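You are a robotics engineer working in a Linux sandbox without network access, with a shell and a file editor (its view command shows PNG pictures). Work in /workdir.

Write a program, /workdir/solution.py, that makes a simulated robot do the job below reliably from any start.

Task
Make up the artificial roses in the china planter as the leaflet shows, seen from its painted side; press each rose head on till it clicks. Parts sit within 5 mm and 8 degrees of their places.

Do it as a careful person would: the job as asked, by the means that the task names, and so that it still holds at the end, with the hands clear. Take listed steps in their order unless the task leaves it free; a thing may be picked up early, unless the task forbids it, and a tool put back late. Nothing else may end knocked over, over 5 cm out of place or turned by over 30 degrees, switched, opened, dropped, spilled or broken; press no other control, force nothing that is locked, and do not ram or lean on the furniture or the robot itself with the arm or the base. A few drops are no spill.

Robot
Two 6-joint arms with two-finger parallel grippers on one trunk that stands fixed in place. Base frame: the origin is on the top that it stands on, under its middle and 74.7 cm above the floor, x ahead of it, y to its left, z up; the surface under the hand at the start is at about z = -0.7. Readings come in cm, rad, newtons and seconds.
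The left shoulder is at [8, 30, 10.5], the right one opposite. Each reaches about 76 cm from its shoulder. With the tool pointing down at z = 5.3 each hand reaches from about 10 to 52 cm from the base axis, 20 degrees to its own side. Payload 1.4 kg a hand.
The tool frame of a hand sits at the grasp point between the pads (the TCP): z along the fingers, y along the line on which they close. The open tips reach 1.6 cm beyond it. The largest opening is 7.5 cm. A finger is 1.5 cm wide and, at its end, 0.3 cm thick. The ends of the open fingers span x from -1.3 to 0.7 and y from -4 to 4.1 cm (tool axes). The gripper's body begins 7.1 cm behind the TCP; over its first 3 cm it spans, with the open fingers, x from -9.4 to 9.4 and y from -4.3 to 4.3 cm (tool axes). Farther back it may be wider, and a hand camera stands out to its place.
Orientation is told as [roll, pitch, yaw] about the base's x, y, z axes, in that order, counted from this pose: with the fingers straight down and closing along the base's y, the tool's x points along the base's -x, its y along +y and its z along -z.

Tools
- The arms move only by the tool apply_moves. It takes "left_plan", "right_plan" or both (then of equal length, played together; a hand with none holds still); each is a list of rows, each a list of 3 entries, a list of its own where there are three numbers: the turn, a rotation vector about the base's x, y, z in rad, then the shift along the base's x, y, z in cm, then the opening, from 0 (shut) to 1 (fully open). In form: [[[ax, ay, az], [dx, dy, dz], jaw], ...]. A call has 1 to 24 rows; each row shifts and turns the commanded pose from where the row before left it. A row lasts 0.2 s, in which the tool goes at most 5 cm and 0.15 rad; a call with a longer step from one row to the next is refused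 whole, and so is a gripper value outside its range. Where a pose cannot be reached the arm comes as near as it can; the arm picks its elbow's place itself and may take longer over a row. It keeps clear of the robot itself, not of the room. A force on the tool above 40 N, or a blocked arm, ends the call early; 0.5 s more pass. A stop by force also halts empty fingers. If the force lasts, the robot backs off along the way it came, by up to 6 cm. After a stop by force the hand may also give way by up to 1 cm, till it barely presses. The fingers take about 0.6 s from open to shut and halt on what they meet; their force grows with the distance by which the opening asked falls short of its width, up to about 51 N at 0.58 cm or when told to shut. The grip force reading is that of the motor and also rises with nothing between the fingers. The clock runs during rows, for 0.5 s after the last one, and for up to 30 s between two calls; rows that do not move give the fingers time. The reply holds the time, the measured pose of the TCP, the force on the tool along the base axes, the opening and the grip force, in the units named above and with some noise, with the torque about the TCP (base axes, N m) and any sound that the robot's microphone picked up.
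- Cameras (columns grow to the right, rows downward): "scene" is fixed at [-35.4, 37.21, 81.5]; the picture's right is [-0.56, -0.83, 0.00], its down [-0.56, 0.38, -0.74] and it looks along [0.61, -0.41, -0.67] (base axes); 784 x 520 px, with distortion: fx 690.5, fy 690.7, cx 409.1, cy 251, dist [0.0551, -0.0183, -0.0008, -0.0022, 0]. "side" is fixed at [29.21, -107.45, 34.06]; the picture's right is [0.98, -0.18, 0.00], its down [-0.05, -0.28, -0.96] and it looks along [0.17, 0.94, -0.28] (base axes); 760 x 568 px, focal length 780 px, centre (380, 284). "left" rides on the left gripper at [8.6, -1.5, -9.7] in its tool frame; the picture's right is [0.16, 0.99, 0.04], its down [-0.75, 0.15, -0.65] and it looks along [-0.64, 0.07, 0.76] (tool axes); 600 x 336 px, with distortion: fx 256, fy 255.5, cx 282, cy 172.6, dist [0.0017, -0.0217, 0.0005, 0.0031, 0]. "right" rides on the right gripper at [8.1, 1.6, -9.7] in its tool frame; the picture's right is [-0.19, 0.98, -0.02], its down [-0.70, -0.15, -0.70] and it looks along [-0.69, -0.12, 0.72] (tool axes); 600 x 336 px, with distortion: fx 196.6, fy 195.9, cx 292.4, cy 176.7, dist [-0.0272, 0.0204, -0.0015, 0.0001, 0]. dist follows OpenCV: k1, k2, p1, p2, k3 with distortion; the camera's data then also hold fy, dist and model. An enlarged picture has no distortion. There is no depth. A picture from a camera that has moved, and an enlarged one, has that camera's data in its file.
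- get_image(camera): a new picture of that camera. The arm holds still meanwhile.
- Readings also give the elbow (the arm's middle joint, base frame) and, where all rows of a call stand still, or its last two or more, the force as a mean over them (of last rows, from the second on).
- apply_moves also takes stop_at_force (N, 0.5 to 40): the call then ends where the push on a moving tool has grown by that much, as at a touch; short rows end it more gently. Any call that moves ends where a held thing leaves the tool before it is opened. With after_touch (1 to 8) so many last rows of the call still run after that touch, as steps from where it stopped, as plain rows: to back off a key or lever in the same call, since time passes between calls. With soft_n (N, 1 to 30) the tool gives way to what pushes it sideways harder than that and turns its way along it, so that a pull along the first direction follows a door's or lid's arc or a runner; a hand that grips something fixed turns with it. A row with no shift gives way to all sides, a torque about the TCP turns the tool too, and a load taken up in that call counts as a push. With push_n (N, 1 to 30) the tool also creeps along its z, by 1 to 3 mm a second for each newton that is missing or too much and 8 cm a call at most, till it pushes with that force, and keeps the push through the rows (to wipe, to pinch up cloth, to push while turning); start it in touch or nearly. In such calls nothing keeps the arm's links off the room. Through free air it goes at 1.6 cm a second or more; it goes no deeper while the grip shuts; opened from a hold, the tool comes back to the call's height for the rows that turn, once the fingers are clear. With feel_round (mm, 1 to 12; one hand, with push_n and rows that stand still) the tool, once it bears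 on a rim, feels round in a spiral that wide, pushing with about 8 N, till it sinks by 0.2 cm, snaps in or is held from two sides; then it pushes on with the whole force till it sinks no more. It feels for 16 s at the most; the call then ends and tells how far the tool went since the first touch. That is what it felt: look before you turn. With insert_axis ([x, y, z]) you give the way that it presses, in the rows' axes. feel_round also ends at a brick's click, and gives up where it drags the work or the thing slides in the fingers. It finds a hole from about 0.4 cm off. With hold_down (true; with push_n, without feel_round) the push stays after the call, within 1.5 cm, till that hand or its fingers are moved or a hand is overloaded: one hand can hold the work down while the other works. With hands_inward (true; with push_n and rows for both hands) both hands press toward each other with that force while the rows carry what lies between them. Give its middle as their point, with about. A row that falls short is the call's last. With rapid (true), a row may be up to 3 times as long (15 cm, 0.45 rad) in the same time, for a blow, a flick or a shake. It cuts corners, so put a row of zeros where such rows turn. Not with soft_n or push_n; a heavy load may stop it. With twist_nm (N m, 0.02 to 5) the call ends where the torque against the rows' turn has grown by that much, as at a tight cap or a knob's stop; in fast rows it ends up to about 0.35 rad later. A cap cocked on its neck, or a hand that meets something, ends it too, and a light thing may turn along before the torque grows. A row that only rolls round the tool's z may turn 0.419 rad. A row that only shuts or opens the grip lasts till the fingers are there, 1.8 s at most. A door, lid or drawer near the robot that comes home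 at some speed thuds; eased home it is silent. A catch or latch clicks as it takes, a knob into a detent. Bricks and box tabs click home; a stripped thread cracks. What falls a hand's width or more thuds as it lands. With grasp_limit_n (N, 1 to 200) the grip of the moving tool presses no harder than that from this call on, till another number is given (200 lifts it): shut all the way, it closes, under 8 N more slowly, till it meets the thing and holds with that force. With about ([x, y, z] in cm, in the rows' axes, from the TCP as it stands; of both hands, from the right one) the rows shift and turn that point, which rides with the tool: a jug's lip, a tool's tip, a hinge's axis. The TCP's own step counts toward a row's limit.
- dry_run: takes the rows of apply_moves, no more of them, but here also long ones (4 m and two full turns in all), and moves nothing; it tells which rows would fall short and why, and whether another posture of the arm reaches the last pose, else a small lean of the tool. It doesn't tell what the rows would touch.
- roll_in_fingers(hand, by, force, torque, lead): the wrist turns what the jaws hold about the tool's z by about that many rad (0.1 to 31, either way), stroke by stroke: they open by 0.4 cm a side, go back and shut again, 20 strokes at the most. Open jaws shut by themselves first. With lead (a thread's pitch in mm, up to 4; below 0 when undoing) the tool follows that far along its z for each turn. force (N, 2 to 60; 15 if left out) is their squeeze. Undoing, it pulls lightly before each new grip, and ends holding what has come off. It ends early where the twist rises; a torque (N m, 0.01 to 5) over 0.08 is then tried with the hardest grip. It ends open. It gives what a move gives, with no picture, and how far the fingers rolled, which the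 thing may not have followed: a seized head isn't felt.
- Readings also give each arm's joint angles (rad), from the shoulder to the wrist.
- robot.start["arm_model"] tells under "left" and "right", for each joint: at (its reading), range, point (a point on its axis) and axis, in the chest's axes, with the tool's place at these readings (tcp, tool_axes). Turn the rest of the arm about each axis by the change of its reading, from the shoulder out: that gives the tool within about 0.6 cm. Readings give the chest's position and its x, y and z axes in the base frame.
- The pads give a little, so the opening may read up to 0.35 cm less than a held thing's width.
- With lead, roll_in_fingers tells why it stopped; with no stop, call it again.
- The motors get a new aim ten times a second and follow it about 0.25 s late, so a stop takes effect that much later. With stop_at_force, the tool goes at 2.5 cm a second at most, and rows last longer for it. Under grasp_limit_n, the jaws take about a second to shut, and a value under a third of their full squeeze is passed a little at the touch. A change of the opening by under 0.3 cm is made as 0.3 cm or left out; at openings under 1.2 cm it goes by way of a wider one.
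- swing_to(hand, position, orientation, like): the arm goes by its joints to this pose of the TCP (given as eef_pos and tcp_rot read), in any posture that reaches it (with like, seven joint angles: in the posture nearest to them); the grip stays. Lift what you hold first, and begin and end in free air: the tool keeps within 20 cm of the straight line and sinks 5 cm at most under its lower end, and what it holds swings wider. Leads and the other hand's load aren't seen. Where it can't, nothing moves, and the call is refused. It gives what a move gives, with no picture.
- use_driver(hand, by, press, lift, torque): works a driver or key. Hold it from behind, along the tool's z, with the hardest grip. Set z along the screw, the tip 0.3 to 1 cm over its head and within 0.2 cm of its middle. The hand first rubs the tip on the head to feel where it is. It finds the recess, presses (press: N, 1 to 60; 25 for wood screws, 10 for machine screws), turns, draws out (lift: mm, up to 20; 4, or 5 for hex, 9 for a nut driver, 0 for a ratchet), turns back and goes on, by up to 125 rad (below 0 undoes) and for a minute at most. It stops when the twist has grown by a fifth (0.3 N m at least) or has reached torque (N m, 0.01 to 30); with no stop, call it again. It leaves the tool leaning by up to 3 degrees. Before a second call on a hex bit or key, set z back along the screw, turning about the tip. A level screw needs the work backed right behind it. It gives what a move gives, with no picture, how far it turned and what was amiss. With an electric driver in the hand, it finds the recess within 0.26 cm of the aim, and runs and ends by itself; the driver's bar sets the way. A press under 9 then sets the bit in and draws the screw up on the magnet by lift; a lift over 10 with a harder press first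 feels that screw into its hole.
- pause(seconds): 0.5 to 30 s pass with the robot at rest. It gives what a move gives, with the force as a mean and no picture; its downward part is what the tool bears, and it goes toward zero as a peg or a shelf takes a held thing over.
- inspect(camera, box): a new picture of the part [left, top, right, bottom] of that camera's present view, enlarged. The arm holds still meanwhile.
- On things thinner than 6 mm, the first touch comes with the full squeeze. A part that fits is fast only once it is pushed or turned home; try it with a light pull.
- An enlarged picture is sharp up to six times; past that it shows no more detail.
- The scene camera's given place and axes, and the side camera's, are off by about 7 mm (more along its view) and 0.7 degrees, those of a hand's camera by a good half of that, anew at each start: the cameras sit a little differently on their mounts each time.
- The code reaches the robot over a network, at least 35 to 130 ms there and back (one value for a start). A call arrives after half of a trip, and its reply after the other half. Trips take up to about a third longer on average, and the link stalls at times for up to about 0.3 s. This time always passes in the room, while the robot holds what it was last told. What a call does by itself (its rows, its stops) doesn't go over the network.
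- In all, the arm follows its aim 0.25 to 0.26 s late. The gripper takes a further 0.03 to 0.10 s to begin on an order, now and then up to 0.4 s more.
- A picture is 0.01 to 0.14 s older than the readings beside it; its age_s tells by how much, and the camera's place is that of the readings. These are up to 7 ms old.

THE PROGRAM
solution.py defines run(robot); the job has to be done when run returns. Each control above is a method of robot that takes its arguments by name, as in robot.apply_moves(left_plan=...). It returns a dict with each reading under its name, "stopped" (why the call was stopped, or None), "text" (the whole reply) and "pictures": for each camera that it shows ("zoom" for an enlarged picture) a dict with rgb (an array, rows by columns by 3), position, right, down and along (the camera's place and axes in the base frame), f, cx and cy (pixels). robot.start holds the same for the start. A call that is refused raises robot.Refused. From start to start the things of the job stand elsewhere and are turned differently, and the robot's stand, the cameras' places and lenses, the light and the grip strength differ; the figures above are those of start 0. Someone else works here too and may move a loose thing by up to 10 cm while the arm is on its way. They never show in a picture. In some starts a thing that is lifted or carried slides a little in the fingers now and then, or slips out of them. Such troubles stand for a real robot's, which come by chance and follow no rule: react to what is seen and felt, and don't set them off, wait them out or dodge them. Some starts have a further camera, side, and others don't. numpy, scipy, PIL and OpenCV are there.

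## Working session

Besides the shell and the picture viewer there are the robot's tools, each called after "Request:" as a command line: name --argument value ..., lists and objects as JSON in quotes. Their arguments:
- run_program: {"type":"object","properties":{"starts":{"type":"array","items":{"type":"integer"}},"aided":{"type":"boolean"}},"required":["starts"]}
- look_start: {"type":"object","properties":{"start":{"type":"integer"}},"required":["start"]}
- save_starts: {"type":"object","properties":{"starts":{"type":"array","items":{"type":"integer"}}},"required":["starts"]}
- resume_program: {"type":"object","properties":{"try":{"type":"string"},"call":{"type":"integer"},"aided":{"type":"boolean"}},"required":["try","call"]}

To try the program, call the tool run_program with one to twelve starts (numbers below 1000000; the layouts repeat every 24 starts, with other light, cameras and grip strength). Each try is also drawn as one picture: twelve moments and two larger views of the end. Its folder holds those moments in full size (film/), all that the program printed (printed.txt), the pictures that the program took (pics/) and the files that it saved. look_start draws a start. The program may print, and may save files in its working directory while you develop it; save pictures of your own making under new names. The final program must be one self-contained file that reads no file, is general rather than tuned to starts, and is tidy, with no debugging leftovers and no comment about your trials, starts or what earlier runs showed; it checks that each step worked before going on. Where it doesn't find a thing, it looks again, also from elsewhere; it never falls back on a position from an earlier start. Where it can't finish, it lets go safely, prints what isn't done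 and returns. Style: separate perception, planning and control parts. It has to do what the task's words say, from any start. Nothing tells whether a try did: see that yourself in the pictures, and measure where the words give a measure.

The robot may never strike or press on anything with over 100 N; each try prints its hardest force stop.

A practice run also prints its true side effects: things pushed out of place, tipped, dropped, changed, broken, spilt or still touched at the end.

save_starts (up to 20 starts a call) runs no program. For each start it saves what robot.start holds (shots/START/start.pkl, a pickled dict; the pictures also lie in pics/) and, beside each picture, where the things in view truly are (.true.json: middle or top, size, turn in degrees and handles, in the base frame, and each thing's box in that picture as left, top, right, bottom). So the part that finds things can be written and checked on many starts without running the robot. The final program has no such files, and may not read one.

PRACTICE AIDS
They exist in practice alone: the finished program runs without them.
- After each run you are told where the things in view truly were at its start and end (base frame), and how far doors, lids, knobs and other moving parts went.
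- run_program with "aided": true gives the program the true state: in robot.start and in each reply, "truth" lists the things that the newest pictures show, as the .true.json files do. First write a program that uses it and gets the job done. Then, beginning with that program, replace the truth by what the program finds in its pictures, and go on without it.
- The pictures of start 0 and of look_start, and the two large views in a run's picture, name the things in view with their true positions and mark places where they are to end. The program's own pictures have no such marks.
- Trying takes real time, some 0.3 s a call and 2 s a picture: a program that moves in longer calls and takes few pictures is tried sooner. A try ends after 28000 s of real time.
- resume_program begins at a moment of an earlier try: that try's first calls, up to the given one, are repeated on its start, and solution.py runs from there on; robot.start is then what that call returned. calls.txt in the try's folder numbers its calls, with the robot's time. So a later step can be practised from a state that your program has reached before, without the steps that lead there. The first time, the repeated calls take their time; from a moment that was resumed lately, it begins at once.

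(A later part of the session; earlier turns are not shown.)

View /tmp/m.png

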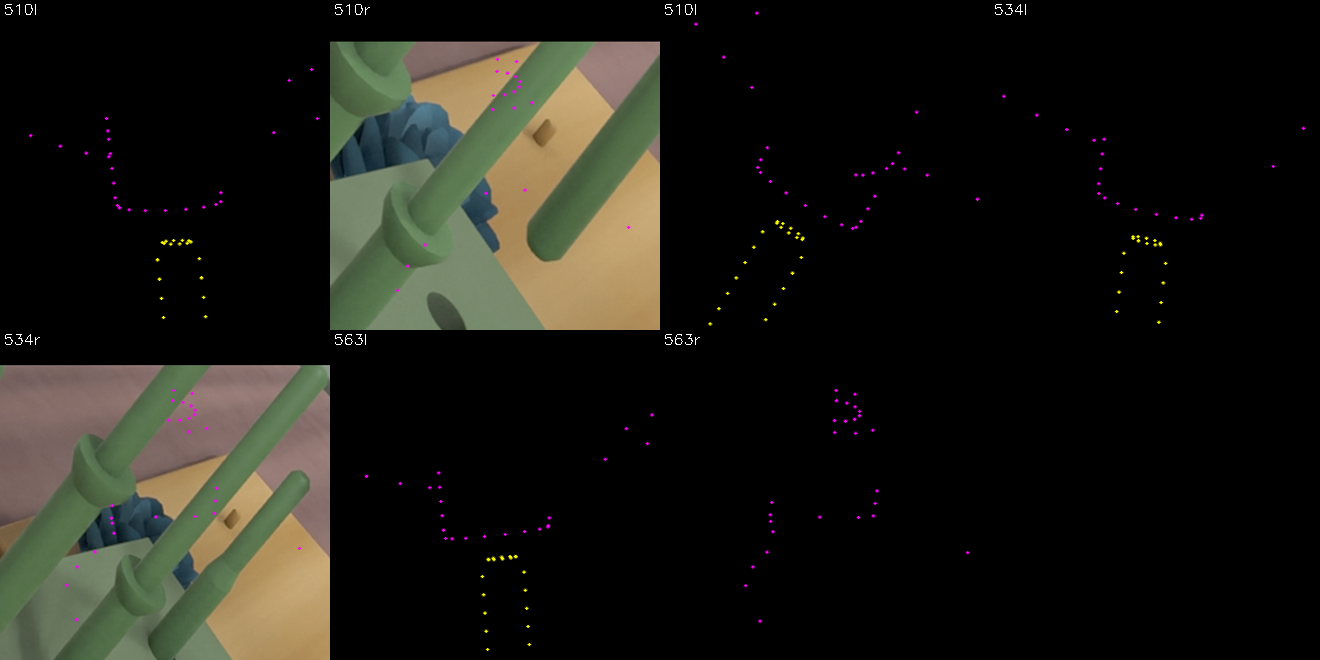

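```bash
cd /workdir; ls; ls runs | tail -20; ls runs/028_start3; ls runs/028_start3/pics | head -30; ls runs/028_start3/pics | wc -l; head -30 runs/028_start3/calls.txt; wc -l src/*.py; cat dev/hook.py
```

```text
__pycache__
dev
exp
pics
runs
shots
solution.py
src
src_bak1
src_old
start0
025_start5
025_start8
026_start32
026_start45
027_start48
027_start49
027_start50
027_start51
027_start53
027_start57
027_start58
027_start61
027_start62
027_start65
027_start67
027_start70
028_start0
028_start2
028_start3
028_start9
calls.pkl
calls.txt
film
film.png
notes.txt
pics
printed.txt
snaps.pkl
solution.py
000_left.json
000_left.png
000_right.json
000_right.png
000_scene.json
000_scene.png
000_side.json
000_side.png
005_zoom.json
005_zoom.png
006_zoom.json
006_zoom.png
009_zoom.json
009_zoom.png
010_zoom.json
010_zoom.png
012_zoom.json
012_zoom.png
014_zoom.json
014_zoom.png
017_zoom.json
017_zoom.png
020_zoom.json
020_zoom.png
022_zoom.json
022_zoom.png
025_zoom.json
025_zoom.png
027_zoom.json
027_zoom.png
592
1 2.4 s apply_moves
2 4.8 s apply_moves
3 6.8 s apply_moves
4 6.9 s inspect
5 7.6 s inspect
6 11.8 s apply_moves
7 11.9 s inspect
8 12.6 s inspect
9 14.8 s apply_moves
10 14.9 s inspect
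11 16.8 s apply_moves
12 16.9 s inspect
13 19.8 s apply_moves
14 19.9 s inspect
15 23.2 s apply_moves
16 23.3 s inspect
17 26.2 s apply_moves
18 26.3 s inspect
19 29.9 s apply_moves
20 30.0 s inspect
21 33.9 s apply_moves
22 34.0 s inspect
23 37.5 s apply_moves
24 37.6 s inspect
25 41.3 s apply_moves
26 43.3 s apply_moves
27 43.4 s inspect
28 45.9 s apply_moves
29 46.1 s inspect
30 48.8 s apply_moves
    22 src/00_head.py
   189 src/10_geom.py
    63 src/12_body.py
   165 src/15_kit.py
    74 src/20_view.py
   203 src/25_leaflet.py
    77 src/30_colour.py
   226 src/32_fit.py
   145 src/34_survey.py
   215 src/40_space.py
   281 src/45_grasp.py
   210 src/60_arm.py
   208 src/65_station.py
   193 src/70_inspect.py
   297 src/75_skills.py
  2568 total


import pickle, time, io, traceback
np.set_printoptions(precision=2, suppress=True, linewidth=220)
_T0 = time.time(); TRUTH = []; _PICS = {}
def note(*a):
    print(f"[{time.time()-_T0:.0f}|{time.process_time():.0f}|{Spy.calls}]", *[round(float(v), 2) if isinstance(v, (float, np.floating)) else v for v in a], file=open("notes.txt", "a"))
class Spy:
    calls = 0
    def __init__(s, r): s.r = r; s.start = r.start; s.Refused = r.Refused; s.eat("start", {}, r.start)
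    def eat(s, name, k, reply):
        with open("calls.pkl", "ab") as f: pickle.dump((Spy.calls, name, k, {a: b for a, b in reply.items() if a not in ("pictures", "text")}), f)
        reply.pop("truth", None)
        for p in (reply.get("pictures") or {}).values():
            if name == "inspect": p["rgb"] = np.ascontiguousarray(p["rgb"]); _PICS[id(p["rgb"])] = Spy.calls, p["rgb"]
        if reply.get("stopped") or reply.get("heard"): note("  !!", name, reply.get("stopped"), reply.get("heard"))
    def __getattr__(s, name):
        def call(**k):
            Spy.calls += 1; reply = getattr(s.r, name)(**k); s.eat(name, k, reply); return reply
        return call
class _P(pickle.Pickler):
    def persistent_id(s, o):
        if isinstance(o, Spy): return ("robot", 0)
        if isinstance(o, type) and globals().get(o.__name__) is o: return ("class", o.__name__)
        if isinstance(o, Shape): return ("shape", next(n for n, x in SHAPES.items() if x is o))
        if isinstance(o, np.ndarray) and o.ndim == 3 and o.dtype == np.uint8: return ("pic", (_PICS[id(o)][0] if id(o) in _PICS else -1, o.shape))
def _load(data, folder, robot=None):
    class U(pickle.Unpickler):
        def persistent_load(s, p):
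            if p[0] == "pic":
                im = cv2.imread(f"{folder}/pics/{p[1][0]:03d}_zoom.png") if p[1][0] >= 0 else None
                return np.zeros(p[1][1], np.uint8) if im is None else np.ascontiguousarray(im[..., ::-1])
            return robot if p[0] == "robot" else globals()[p[1]] if p[0] == "class" else SHAPES[p[1]]
    import zlib
    return U(io.BytesIO(zlib.decompress(data))).load()
def _records(path):
    with open(path, "rb") as f:
        while True:
            try: yield pickle.load(f)
            except (EOFError, pickle.UnpicklingError): return
def _snap(cls, name):
    plain = getattr(cls, name)
    def wrapped(*a, **k):
        import zlib
        b = io.BytesIO(); _P(b).dump(a)
        with open("snaps.pkl", "ab") as f: pickle.dump((Spy.calls, name, zlib.compress(b.getvalue(), 1)), f)
        return plain(*a, **k)
    setattr(cls, name, wrapped)
def true_part(t):
    n = t["name"].replace("china ", "").replace("stem block", "block").replace("flower ", "").replace(" pair", "").replace(" head", "")
    if n not in SHAPES: return None
    sh = SHAPES[n]; ext = np.ptp(sh.corners, axis=0)
    sc = t["size"][2] / (2 * sh.bulk[0]) if "stem" in n else max(t["size"][:2]) / {"planter": 26.5, "block": 25.1, "leaf": 11.1}.get(n, 4.7)
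    R = rot_z(np.radians(t["yaw"] + 90 * (n == "leaf")))
    p = Part(n, pose(R, np.array(t["centre"]) - UP * t["size"][2] / 2), sc); p.t = t; return p
RESUME = None
_run = run
def run(robot):
    for c, n in ((Inspector, "fit"), (Inspector, "fit_joint"), (Job, "take_step"), (Job, "fetch"), (Survey, "find_kit"), (Survey, "find"), (Fitter, "carry"), (Job, "finish")): _snap(c, n)
    robot = Spy(robot)
    try:
        if RESUME:
            folder = "/workdir/runs/" + RESUME[0]
            job = _load([r for r in _records(folder + "/snaps.pkl") if r[0] == RESUME[1] and r[1] in ("take_step", "finish")][0][2], folder, robot)[0]
            job.steps = job.steps[:RESUME[2]]
            try: job.assemble()
            except Trouble as t: print("gave up", t)
            job.finish()
        else: _run(robot)
    except Exception:
        note(traceback.format_exc()); print(traceback.format_exc()[-700:])
    note("END")
```

```bash
cd /workdir; cat src/75_skills.py
```

```text
class Fitter:
    """The hand work: takes parts, sets them down, and puts them into their places."""

    GAP = 0.45          # height over its base at which a part is lined up

    def __init__(self, station, inspector):
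        self.station, self.inspector = station, inspector

    def take(self, part, grasp):
        """Closes a hand on a part."""
        if grasp.arm is None:
            raise Trouble(f"no hand can get at the {part.name}")
        station, arm, handling = self.station, grasp.arm, HANDLING[part.kind]
        note("take", part.name, grasp.merit, arm.hand, "tilt", np.arccos(-grasp.tool[2, 2]), grasp.tool[:3, 3], part.foot, None if grasp.spot is None else grasp.spot[:3, 3])
        station.park(station.other(arm))
        station.move(arm, arm.chain.solve(backed(part.pose @ grasp.tool, handling.hover))[0])
        arm.set_opening(opening_for(part))
        self.inspector.confirm(arm, part)
        tool = part.pose @ grasp.tool
        for share, error in ((0.7, 0.2), (0.3, 0.2)):
            arm.glide(backed(tool, share * handling.hover))
            arm.settle(backed(tool, share * handling.hover)[:3, 3], across=error, height=2 * error, tries=2)
        arm.settle(tool[:3, 3], across=0.1)
        miss = arm.pose[:3, 3] - tool[:3, 3]
        if length(miss) > 0.5:
            raise Trouble(f"the hand did not get to the {part.name}")
        arm.set_opening(0.0, handling.force, 5)
        note("  grip", miss, arm.width, arm.force)
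        if not arm.grips(part):
            raise Trouble(f"the fingers missed the {part.name}")
        closing = arm.pose[:3, 1]
        part.pose = shifted(part.pose, closing * (closing @ (arm.pose - tool)[:3, 3]))
        arm.hold(part)

    def lift(self, arm, height):
        """Raises a held part in a straight line."""
        start, count = arm.pose, math.ceil(height / 2.5)
        for k in range(count):
            arm.glide(shifted(start, UP * height * (k + 1) / count))

    def let_go(self, arm, part):
        """Opens the fingers and draws them back."""
        arm.held = None
        arm.set_opening(max(opening_for(part, RELEASE), arm.jaw * FULL_OPENING), rows=4)
        start = arm.pose
        for share in (0.4, 0.8):
            target = backed(start, share * HANDLING[part.kind].hover)
            if arm.chain.solve(target)[1] > -0.03:
                arm.glide(target)

    def carry(self, arm, routes, base=None):
        """Takes the held part to the start of the easiest of some routes. Gives that route's number."""
        station, part, tools = self.station, arm.held, routes @ inverse(arm.grip)
        space = station.space(arm, opening_for(part, RELEASE), [base], alone=True)
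        q = arm.chain.solve(tools)[0]
        merit = place_comfort(space, part, tools) - travel(q[:, 0], arm.joints) / 300
        best = int(merit.argmax())
        note("  carry", merit[best], q[best, -1])
        if not np.isfinite(merit[best]):
            raise Trouble(f"the {part.name} cannot be placed as it is held")
        station.park(station.other(arm))
        station.move(arm, q[best, 0])
        arm.reserved = [q[best, -1], arm.chain.solve(backed(tools[best, -1], HANDLING[part.kind].hover))[0]]
        return best

    def set_down(self, arm, spots):
        """Stands the held part on the table, in one of some poses."""
        part = arm.held
        spots = (spots[:, None] @ HANDLING[part.kind].spins).reshape(-1, 1, 4, 4)
        spot = spots[self.carry(arm, shifted(spots, np.outer([4.0, 0.0], UP))), 0]
        arm.glide(shifted(spot, 1.5 * UP) @ inverse(arm.grip))
        for height in (0.9, 0.45, 0.1, -0.15):
            arm.settle(spot[:3, 3] + height * UP, arm.grip[:3, 3], 0.3, 0.1, 2)
            if part.foot[2] > spot[2, 3] + height + 0.25:
                break
        self.let_go(arm, part)

    def lower_block(self, arm, step):
        choice = self.carry(arm, step.routes(), step.base)
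        self.inspector.watch(arm, step)
        block, route = step.part, step.routes()[choice]
        corners = block.scale * block.shape.corners
        corner = apply(arm.grip, corners[apply(route[1], corners)[:, 2].argmin()])
        dip, walls, *rest = route[1:] @ inverse(arm.grip)
        arm.glide(shifted(dip, 1.8 * UP))
        for height in (1.4, 0.0):
            arm.settle(apply(dip, corner) + height * UP, corner, 0.15, 0.2, 4)
        note("  dip", apply(arm.pose, corner) - apply(dip, corner), arm.force)
        if (apply(arm.pose, corner) - apply(dip, corner))[2] > 0.45:
            raise Trouble("the block's corner met the planter's rim")
        arm.settle(apply(walls, corner), corner, 0.2, 0.2, 1)
        for tool in rest:
            arm.glide(tool)
            note("  block", (arm.pose - tool)[:3, 3], arm.force)
        for _ in range(5):
            if arm.force[2] > 6 or step.sunk > step.depth - 0.5:
                break
            arm.slide(-0.6 * UP, 0.3)
            note("  down", step.depth - step.sunk, arm.force)

    def line_up(self, arm, step):
        """Holds the part just over its base, in line with it."""
        self.carry(arm, step.routes(), step.base)
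        self.inspector.watch(arm, step)
        for attempt in range(4):
            goal = step.lined_up(-self.GAP)
            if not attempt or length(rot_log(goal[:3, :3] @ step.part.pose[:3, :3].T)) > 0.05:
                arm.glide(shifted(goal, 0.6 * UP) @ inverse(arm.grip))
            arm.settle(goal[:3, 3], arm.grip[:3, 3])
            if not self.inspector.measure(arm, step):
                raise Trouble(f"the {step.part.name} was lost from sight")
            if step.offset < 0.12 and step.sunk < -0.1:
                return

    def sink(self, arm, step):
        """Lowers the part along its base's axis, in steps that each have to be reached."""
        part = step.part
        goal = 0.6 * step.depth if part.kind == "rose" else step.depth - 0.1
        for depth in [depth for depth in (-0.15, 0.2, *np.arange(0.6, goal - 0.3, 0.9), goal) if depth > step.sunk]:
            inside = min(max(depth, 0) / 2, part.shape.bulk[0])
            errors = (0.05, 0.12, 4) if depth < 0.7 else (0.12, 0.2, 3)
            arm.settle(step.mouth - (depth - inside) * step.base.axis, apply(arm.grip, UP * inside), *errors)
            note("  sink", depth, step.sunk, step.offset, arm.force)
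            if step.sunk < depth - 0.3:
                break
        if step.sunk < (0.35 if part.kind == "rose" else 2.0):
            raise Trouble(f"the {part.name} did not go onto the {step.base.name}")

    def press(self, arm, step):
        """Presses a rose on, a little harder each time, till it clicks."""
        push, link = arm.presser(arm.grip[:3, 3]), self.station.link
        for force in np.arange(4.0, HARDEST_PRESS + 1, 3.5):
            if "snap" in link.sounds or "click" in link.sounds or step.sunk > step.depth + 0.8:
                break
            push(force, grasp_limit_n=float(np.clip(1.5 * force, HANDLING["rose"].force, 45)))
            note("  press", force, step.sunk, step.offset, arm.force, link.sounds)
        step.clicked = "snap" in link.sounds or "click" in link.sounds
        for share in (0.4, 0.0):
            push(share * force)
        if not step.clicked:
            raise Trouble(f"the {step.part.name} did not click")

    def place(self, arm, step):
        """Puts the held part into its place, and lets go of it."""
        self.station.link.sounds = ""
        if step.part.kind == "block":
            self.lower_block(arm, step)
        else:
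            if step.engaged:
                arm.glide(step.lined_up(step.sunk - 0.1) @ inverse(arm.grip))
            else:
                self.line_up(arm, step)
            self.sink(arm, step)
            if step.part.kind != "rose" and self.inspector.measure(arm, step) and step.offset > 0.6:
                raise Trouble(f"the {step.part.name} went past the {step.base.name}")
            if step.part.kind == "rose":
                self.press(arm, step)
        self.let_go(arm, step.part)


class Job:
    """Takes the leaflet's steps in their order, checks each, and puts right what went wrong."""

    ATTEMPTS = 9

    def __init__(self, robot):
        self.station, self.steps = Station(robot), []
        self.inspector = self.fitter = self.busy_with = None

    @property
    def holder(self):
        return next((arm for arm in self.station.arms if arm.held), None)

    def prepare(self):
        station = self.station
        station.rise()
        leaflet = LeafletReader(station)
        leaflet.calibrate(7)
        self.inspector = Inspector(station, leaflet)
        self.fitter = Fitter(station, self.inspector)
        leaflet.calibrate(4)
        self.inspector.take_stock()
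        self.steps = plan_steps(station.parts, leaflet.colours())

    def assemble(self):
        for step in self.steps:
            if not step.done:
                self.take_step(step)

    def take_step(self, step):
        """Tries a step till its part is seen to sit in its place."""
        trouble, failures, self.busy_with = None, 0, step.part
        for _ in range(self.ATTEMPTS):
            try:
                if trouble:
                    self.recover(step, failures)
                trouble = None
                if self.holder or not step.seated:
                    arm = self.holder or self.fetch(step)
                    if arm:
                        self.fitter.place(arm, step)
                        self.inspector.check(step)
                if step.seated:
                    step.done = True
                    return
            except Trouble as raised:
                note("TROUBLE", raised)
                trouble, failures = raised, failures + 1
            finally:
                for arm in self.station.arms:
                    arm.reserved = []
        raise trouble or Trouble(f"the {step.part.name} would not stay in its place")

    def fetch(self, step):
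        """Takes the step's part and gives the arm that holds it, or None if a part had to be moved first."""
        station, part = self.station, step.part
        later = self.steps[self.steps.index(step):]
        for k, other in enumerate(later):
            if k and other.part.kind in ("leaf", "rose") and part.kind != "block":
                planner = GraspPlanner(station, other, [each.preview() for each in later[:k]])
                grasp = planner.detour() if planner.shut_in() else Grasp()
                if grasp.merit > CRAMPED:
                    return self.relay(other.part, grasp)
        grasp = GraspPlanner(station, step).choose()
        for twin in [other.part for other in later[1:] if other.part.name == part.name and not step.engaged]:
            part.pose, twin.pose = twin.pose, part.pose
            other = GraspPlanner(station, step).direct()
            if other.merit > grasp.merit:
                grasp = other
            else:
                part.pose, twin.pose = twin.pose, part.pose
        if grasp.spot is not None:
            return self.relay(part, grasp)
        self.busy_with = part
        self.fitter.take(part, grasp)
        if part.kind == "block":
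            station.bare_spots += list(part.at(grid(HOLES[1:4], [0], [0])))
        if part.kind == "block" or not step.engaged:
            self.fitter.lift(grasp.arm, HANDLING[part.kind].lift)
        return grasp.arm

    def relay(self, part, grasp):
        """Moves a part to a better spot on the table."""
        self.busy_with = part
        self.fitter.take(part, grasp)
        self.fitter.lift(grasp.arm, HANDLING[part.kind].lift)
        self.fitter.set_down(grasp.arm, grasp.spot[None])
        self.inspector.locate(part)

    def recover(self, step, failures):
        """Gets the hands clear after trouble, and looks where things are."""
        station, arm, part = self.station, self.holder, self.busy_with
        if arm and (step.clicked or not arm.grips(part)):
            self.fitter.let_go(arm, part)
        elif arm:
            clear = step.sunk + APPROACH if step.offset < 3 else station.floor + 5 - part.foot[2]
            self.fitter.lift(arm, clear)
            if failures % 4 == 0 and part.kind != "stem" or part is not step.part:
                self.put_away(arm)
        else:
            for arm in station.arms:
                if station.space(arm).clearance(arm.joints)[0] < 0.5:
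                    self.fitter.let_go(arm, part)
        if failures % 2 == 0:
            self.inspector.track(step.planter, [each.part for each in self.steps if each.done])
        if not self.holder:
            self.inspector.locate(part)

    def put_away(self, arm):
        step = next(step for step in self.steps if step.part is arm.held)
        spots, worth = GraspPlanner(self.station, step).free_spots(60)
        self.fitter.set_down(arm, spots[np.argsort(-worth)[:30]])

    def finish(self):
        """Puts down what is held, takes the hands clear, and tells what is left undone."""
        for arm in sorted(self.station.arms, key=lambda arm: not arm.held) * 2:
            try:
                if arm.held:
                    self.put_away(arm)
                self.station.park(arm)
            except Trouble as trouble:
                print(f"While clearing away: {trouble}")
        for step in self.steps:
            if not step.done:
                print(f"Not done: the {step.part.name} is not in its place")


def run(robot):
    job = Job(robot)
    try:
        job.prepare()
        job.assemble()
    except Trouble as trouble:
        print(f"The roses are not made up: {trouble}")
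    job.finish()
```

```bash
cd /workdir; cat src/70_inspect.py
```

```text
class Inspector:
    """Finds the parts with the hands' cameras, and keeps their poses up to date."""

    SURE = 0.5          # share of a part that has to show its colour for a fit to count
    DOUBTS = {"planter": doubt(0.8, 0.6, 0.01, 0.06, 0.02), "block": doubt(0.8, 0.6, 0.02, 0.06, 0.02),
              "stem": doubt(0.5, 0.6, 0.04, 0.05), "leaf": doubt(0.7, 0.6, 0.06, 0.1), "rose": doubt(0.7, 0.6, 0.06, 0.1)}
    HELD_DOUBTS = {"block": doubt(0.4, 0.4, 0.04, 0.02), "stem": doubt(0.25, 0.35, 0.06),
                   "leaf": doubt(0.3, 0.3, 0.1, 0.08), "rose": doubt(0.35, 0.35, 0.1)}
    BASE_DOUBTS = {"planter": doubt(0.4, 0.3, 0.004, 0.015), "block": doubt(0.3, 0.3, 0.004, 0.012),
                   "stem": doubt(0.45, 0.3, 0.02)}
    JOINT_ELEVATIONS = {"block": (0.25, 0.8), "stem": (0.4, 0.85), "leaf": (0.0, 0.5), "rose": (-0.05, 0.35)}

    def __init__(self, station, leaflet):
        self.station = station
        views = station.overview(station.table, 14)
        self.palette = Palette({hand: np.median(whites, axis=0) for hand, whites in leaflet.whites.items()}, views)
        for more in (8, 8, 0):
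            survey = Survey(views, self.palette, station.table)
            parts, rack, unsure = survey.find_kit(leaflet.floor)
            if not (unsure and more):
                break
            views += station.overview(station.table, more)
        station.parts, station.floor = parts, parts[0].foot[2]
        station.table = station.table[within(survey.region, station.table, -3.0)]
        station.fixtures.update(rack=rack_solid(rack, parts[0].scale), wall=wall_solid(leaflet.sheet, parts))

    def take_stock(self):
        """Looks closely at every part; the planter and the block give the kit's size and the table's height."""
        station = self.station
        planter, block, *small = station.parts
        self.locate(planter), self.locate(block)
        station.floor, scale = np.mean([(part.foot[2], part.scale) for part in (planter, block)], axis=0)
        for part in station.parts:
            part.scale = scale
        if self.painted_side(planter) > 0:
            planter.pose = planter.pose @ pose(rot_z(math.pi))
        missing = [part for part in small if not self.examine(part)]
        stems = [part for part in small if part.kind == "stem" and part not in missing]
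        if len(stems) == len(STEM_ROW):
            station.fixtures["rack"] = rack_solid(rack_round(stems, station.floor), scale)
        for part in missing:
            self.locate(part)

    def painted_side(self, planter):
        """The sign of the planter's y on its painted side."""
        station, eyes = self.station, []
        near = -np.sign(planter.pose[:3, 1] @ planter.foot)
        for side in (near, -near) * 3:
            face = planter.at(grid(np.linspace(-5, 5, 60), [side * (PLANTER[1] / 2 + 0.05)], np.linspace(1.6, 4.0, 12)))
            view = station.look_at(face[::53], 1.5, (0.15, 0.95), [planter.at(ALONG * 99), *eyes[-1:]])
            if view:
                shown, middle = view.shows(face, 2, station.wedges()), face.mean(0)
                detail = view.pixels_per_cm(middle) * side * unit(view.eye - middle) @ planter.pose[:3, 1]
                if shown.mean() > 0.4 and detail > 6:
                    paint = sample(np.float32(self.palette.mask(view, "paint")), view.project(face[shown])[None]).mean()
                    note("paint", side, near, paint, detail)
                    if not 0.01 < paint < 0.04:
                        return side if paint > 0.02 else -side
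                eyes.append(view.eye)
        raise Trouble("the planter's painted side could not be told")

    def fit(self, part, views, spread, guesses=None):
        """Fits a part to views. If they do not bear it out, it is left as it was."""
        before = part.pose, part.scale
        if place_part(part, views, self.palette, self.station.wedges([part]), spread, guesses) > self.SURE:
            return True
        part.pose, part.scale = before
        return False

    def examine(self, part):
        """Looks at a part from two sides; tells whether it is about where it was believed to be."""
        station, views = self.station, []
        lying = part.middle[2] < station.floor + 3.6
        for elevation in ((0.6, 1.25), (0.15, 0.7)) if lying else ((0.1, 0.8), (0.1, 0.6)):
            sight = [view.eye for view in views], [part]
            view = (station.look_at(part.extent(), 3.0, elevation, *sight)
                    or station.look_at(part.extent(), 3.0, (0.0, 1.5), *sight))
            views += [view] if view else []
        return self.fit(part, views, self.DOUBTS[part.kind], resting_poses(part, station.floor) if lying else None)

    def search(self, part, radius):
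        """Looks over the table within a radius of a lost part, and puts it where it most likely is."""
        station = self.station
        cells = station.table[length((station.table - part.middle)[:, :2]) < radius]
        if len(cells) < 8:
            return
        survey = Survey(station.overview(cells, min(5 + len(cells) // 25, 14)), self.palette, cells)
        survey.hide([other for other in station.parts if other is not part])
        spread = self.DOUBTS[part.kind]
        found = [survey.find(part.name, station.floor, part.scale, spread, rest) for rest in REST_POSES[part.kind][:3]]
        part.pose = max(found, key=lambda item: item[0])[1].pose

    def locate(self, part):
        """Makes sure of a part's pose, and searches for it if it has gone."""
        for radius in (0, 18, 200, 200):
            if radius:
                self.search(part, radius)
            if self.examine(part):
                return
        raise Trouble(f"the {part.name} was not found")

    def track(self, planter, mounted):
        """Makes sure of the planter's pose; the parts mounted in it go with it."""
        before = planter.pose
        self.locate(planter)
        for part in mounted:
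            part.pose = planter.pose @ inverse(before) @ part.pose

    def confirm(self, arm, part):
        """Checks that a part still lies before the hand, and corrects its place across the fingers."""
        station, before, middle = self.station, part.pose, part.middle
        view = station.view(arm, part.extent(), 2.5)
        if view.shows(np.vstack([part.extent(), middle]), 0, station.wedges([part])).mean() < 0.3:
            return
        spread = doubt(0.6, 0.2, 0.01, 0.05)
        if not self.fit(part, [view], spread) or length(part.middle - middle) > 1.0:
            raise Trouble(f"the {part.name} is not where it was")
        closing = arm.pose[:3, 1]
        note("  confirm", (part.middle - middle) @ arm.pose[:3, :3])
        part.pose = shifted(before, closing * (closing @ (part.middle - middle)))

    def watch(self, arm, step):
        """Finds a held part and its base in the same pictures, with the other hand brought up to look on."""
        station, part, base = self.station, step.part, step.base
        points, before = self.joint_points(step), (part.pose, base.pose)
        views = [station.view(arm, points, 1.5)]
        eyes = [view.eye for view in views if view.shows(points).mean() > 0.4]
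        for widen in (1, 1, 2, 3):
            view = station.look_at(points, 1.5, self.JOINT_ELEVATIONS[part.kind], eyes, [part, base])
            view = view or station.look_at(points, 1.5, (-0.1, 1.1), eyes, [part, base])
            if view:
                views.append(view), eyes.append(view.eye)
            if len(eyes) > 1:
                part.pose, base.pose = before
                eyes = self.fit_joint(arm, step, views, widen)
                if self.crossing(eyes, step.mouth) > 0.35:
                    return arm.hold(part)
        part.pose, base.pose = before
        raise Trouble(f"the {part.name} could not be seen over the {base.name}")

    def measure(self, arm, step):
        """Looks again at a held part and its base. Tells whether both were seen."""
        station, points, before = self.station, self.joint_points(step), (step.part.pose, step.base.pose)
        views = [station.view(each, points, 1.0) for each in station.arms]
        eyes = self.fit_joint(arm, step, views, 0)
        if self.crossing(eyes, step.mouth) < 0.35 and step.sunk < 0:
            view = station.look_at(points, 1.0, self.JOINT_ELEVATIONS[step.part.kind], eyes, [step.part, step.base])
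            if view:
                step.part.pose, step.base.pose = before
                eyes = self.fit_joint(arm, step, views + [view], 0)
        if not eyes:
            step.part.pose, step.base.pose = before
        arm.hold(step.part)
        return bool(eyes)

    @staticmethod
    def joint_points(step):
        if step.part.kind == "block":
            return np.vstack([step.part.extent(), step.base.extent()])
        low = 0.1 if step.part.kind == "stem" else -1.5 - max(step.sunk, 0)
        return np.vstack([step.mouth + ring(0.7, z, 4)[1:] for z in np.linspace(low, max(1 - step.sunk, low + 2), 3)])

    @staticmethod
    def crossing(eyes, point):
        """The sine of the widest angle, seen from above, at which two eyes' lines of sight cross at a point."""
        bearings = np.array([bearing(eye - point) for eye in eyes])
        return np.abs(np.sin(bearings[:, None] - bearings)).max(initial=0.0)

    def fit_joint(self, arm, step, views, widen):
        """Fits a held part and its base, after a search if widen > 0. Gives the eyes of the views that show both."""
        part, base, wedges = step.part, step.base, self.station.wedges
        spreads = [self.HELD_DOUBTS[part.kind], self.BASE_DOUBTS[base.kind]]
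        if widen:
            for thing, spread, pivot in zip((part, base), spreads, (arm.pose[:3, 3], step.mouth)):
                seen = patches(thing, views, self.palette, wedges([thing]), widen, 8 if part.kind == "block" else 14)
                search_pose(thing, [patch for patch in seen if patch], widen * spread, pivot)
        spreads = [np.minimum(spread, doubt(0.2, 0.2, 0.05, 0.05) * (1 if widen else 0.6)) for spread in spreads]
        seen = [patches(thing, views, self.palette, wedges([thing]), 0.3, 16 if part.kind == "block" else 35)
                for thing in (part, base)]
        support, cov = fit_edges([part, base], seen, spreads, step.mouth)
        note("  joint", widen, support.ravel(), [round(float(colour_share(s)), 2) for s in seen], "rel", part.foot - step.mouth, "tilt", part.axis[:2], base.axis[:2], "twist", step.twist,
             "sd", np.sqrt(np.diag(cov)[3:6] + np.diag(cov)[10:13] - 2 * np.diag(cov[3:6, 10:13])), "slip", apply(inverse(arm.pose), part.foot) - arm.grip[:3, 3], "cross", self.crossing([v.eye for v in views], step.mouth))
        return [view.eye for view, share in zip(views, support.min(0)) if share > 0.3]

    def check(self, step):
        """Finds a part that was let go at its seat, first from where the hands are."""
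        part = step.part
        views = [self.station.view(arm, part.extent(), 1.5) for arm in self.station.arms]
        if not (self.fit(part, views, self.DOUBTS[part.kind] * [1, 1, 1, 0.5, 0.5, 0.5, 0.01]) and step.seated):
            self.locate(part)
        note("check", part.name, "offset", step.offset, "high", step.depth - step.sunk, "twist", step.twist, step.seated)
```

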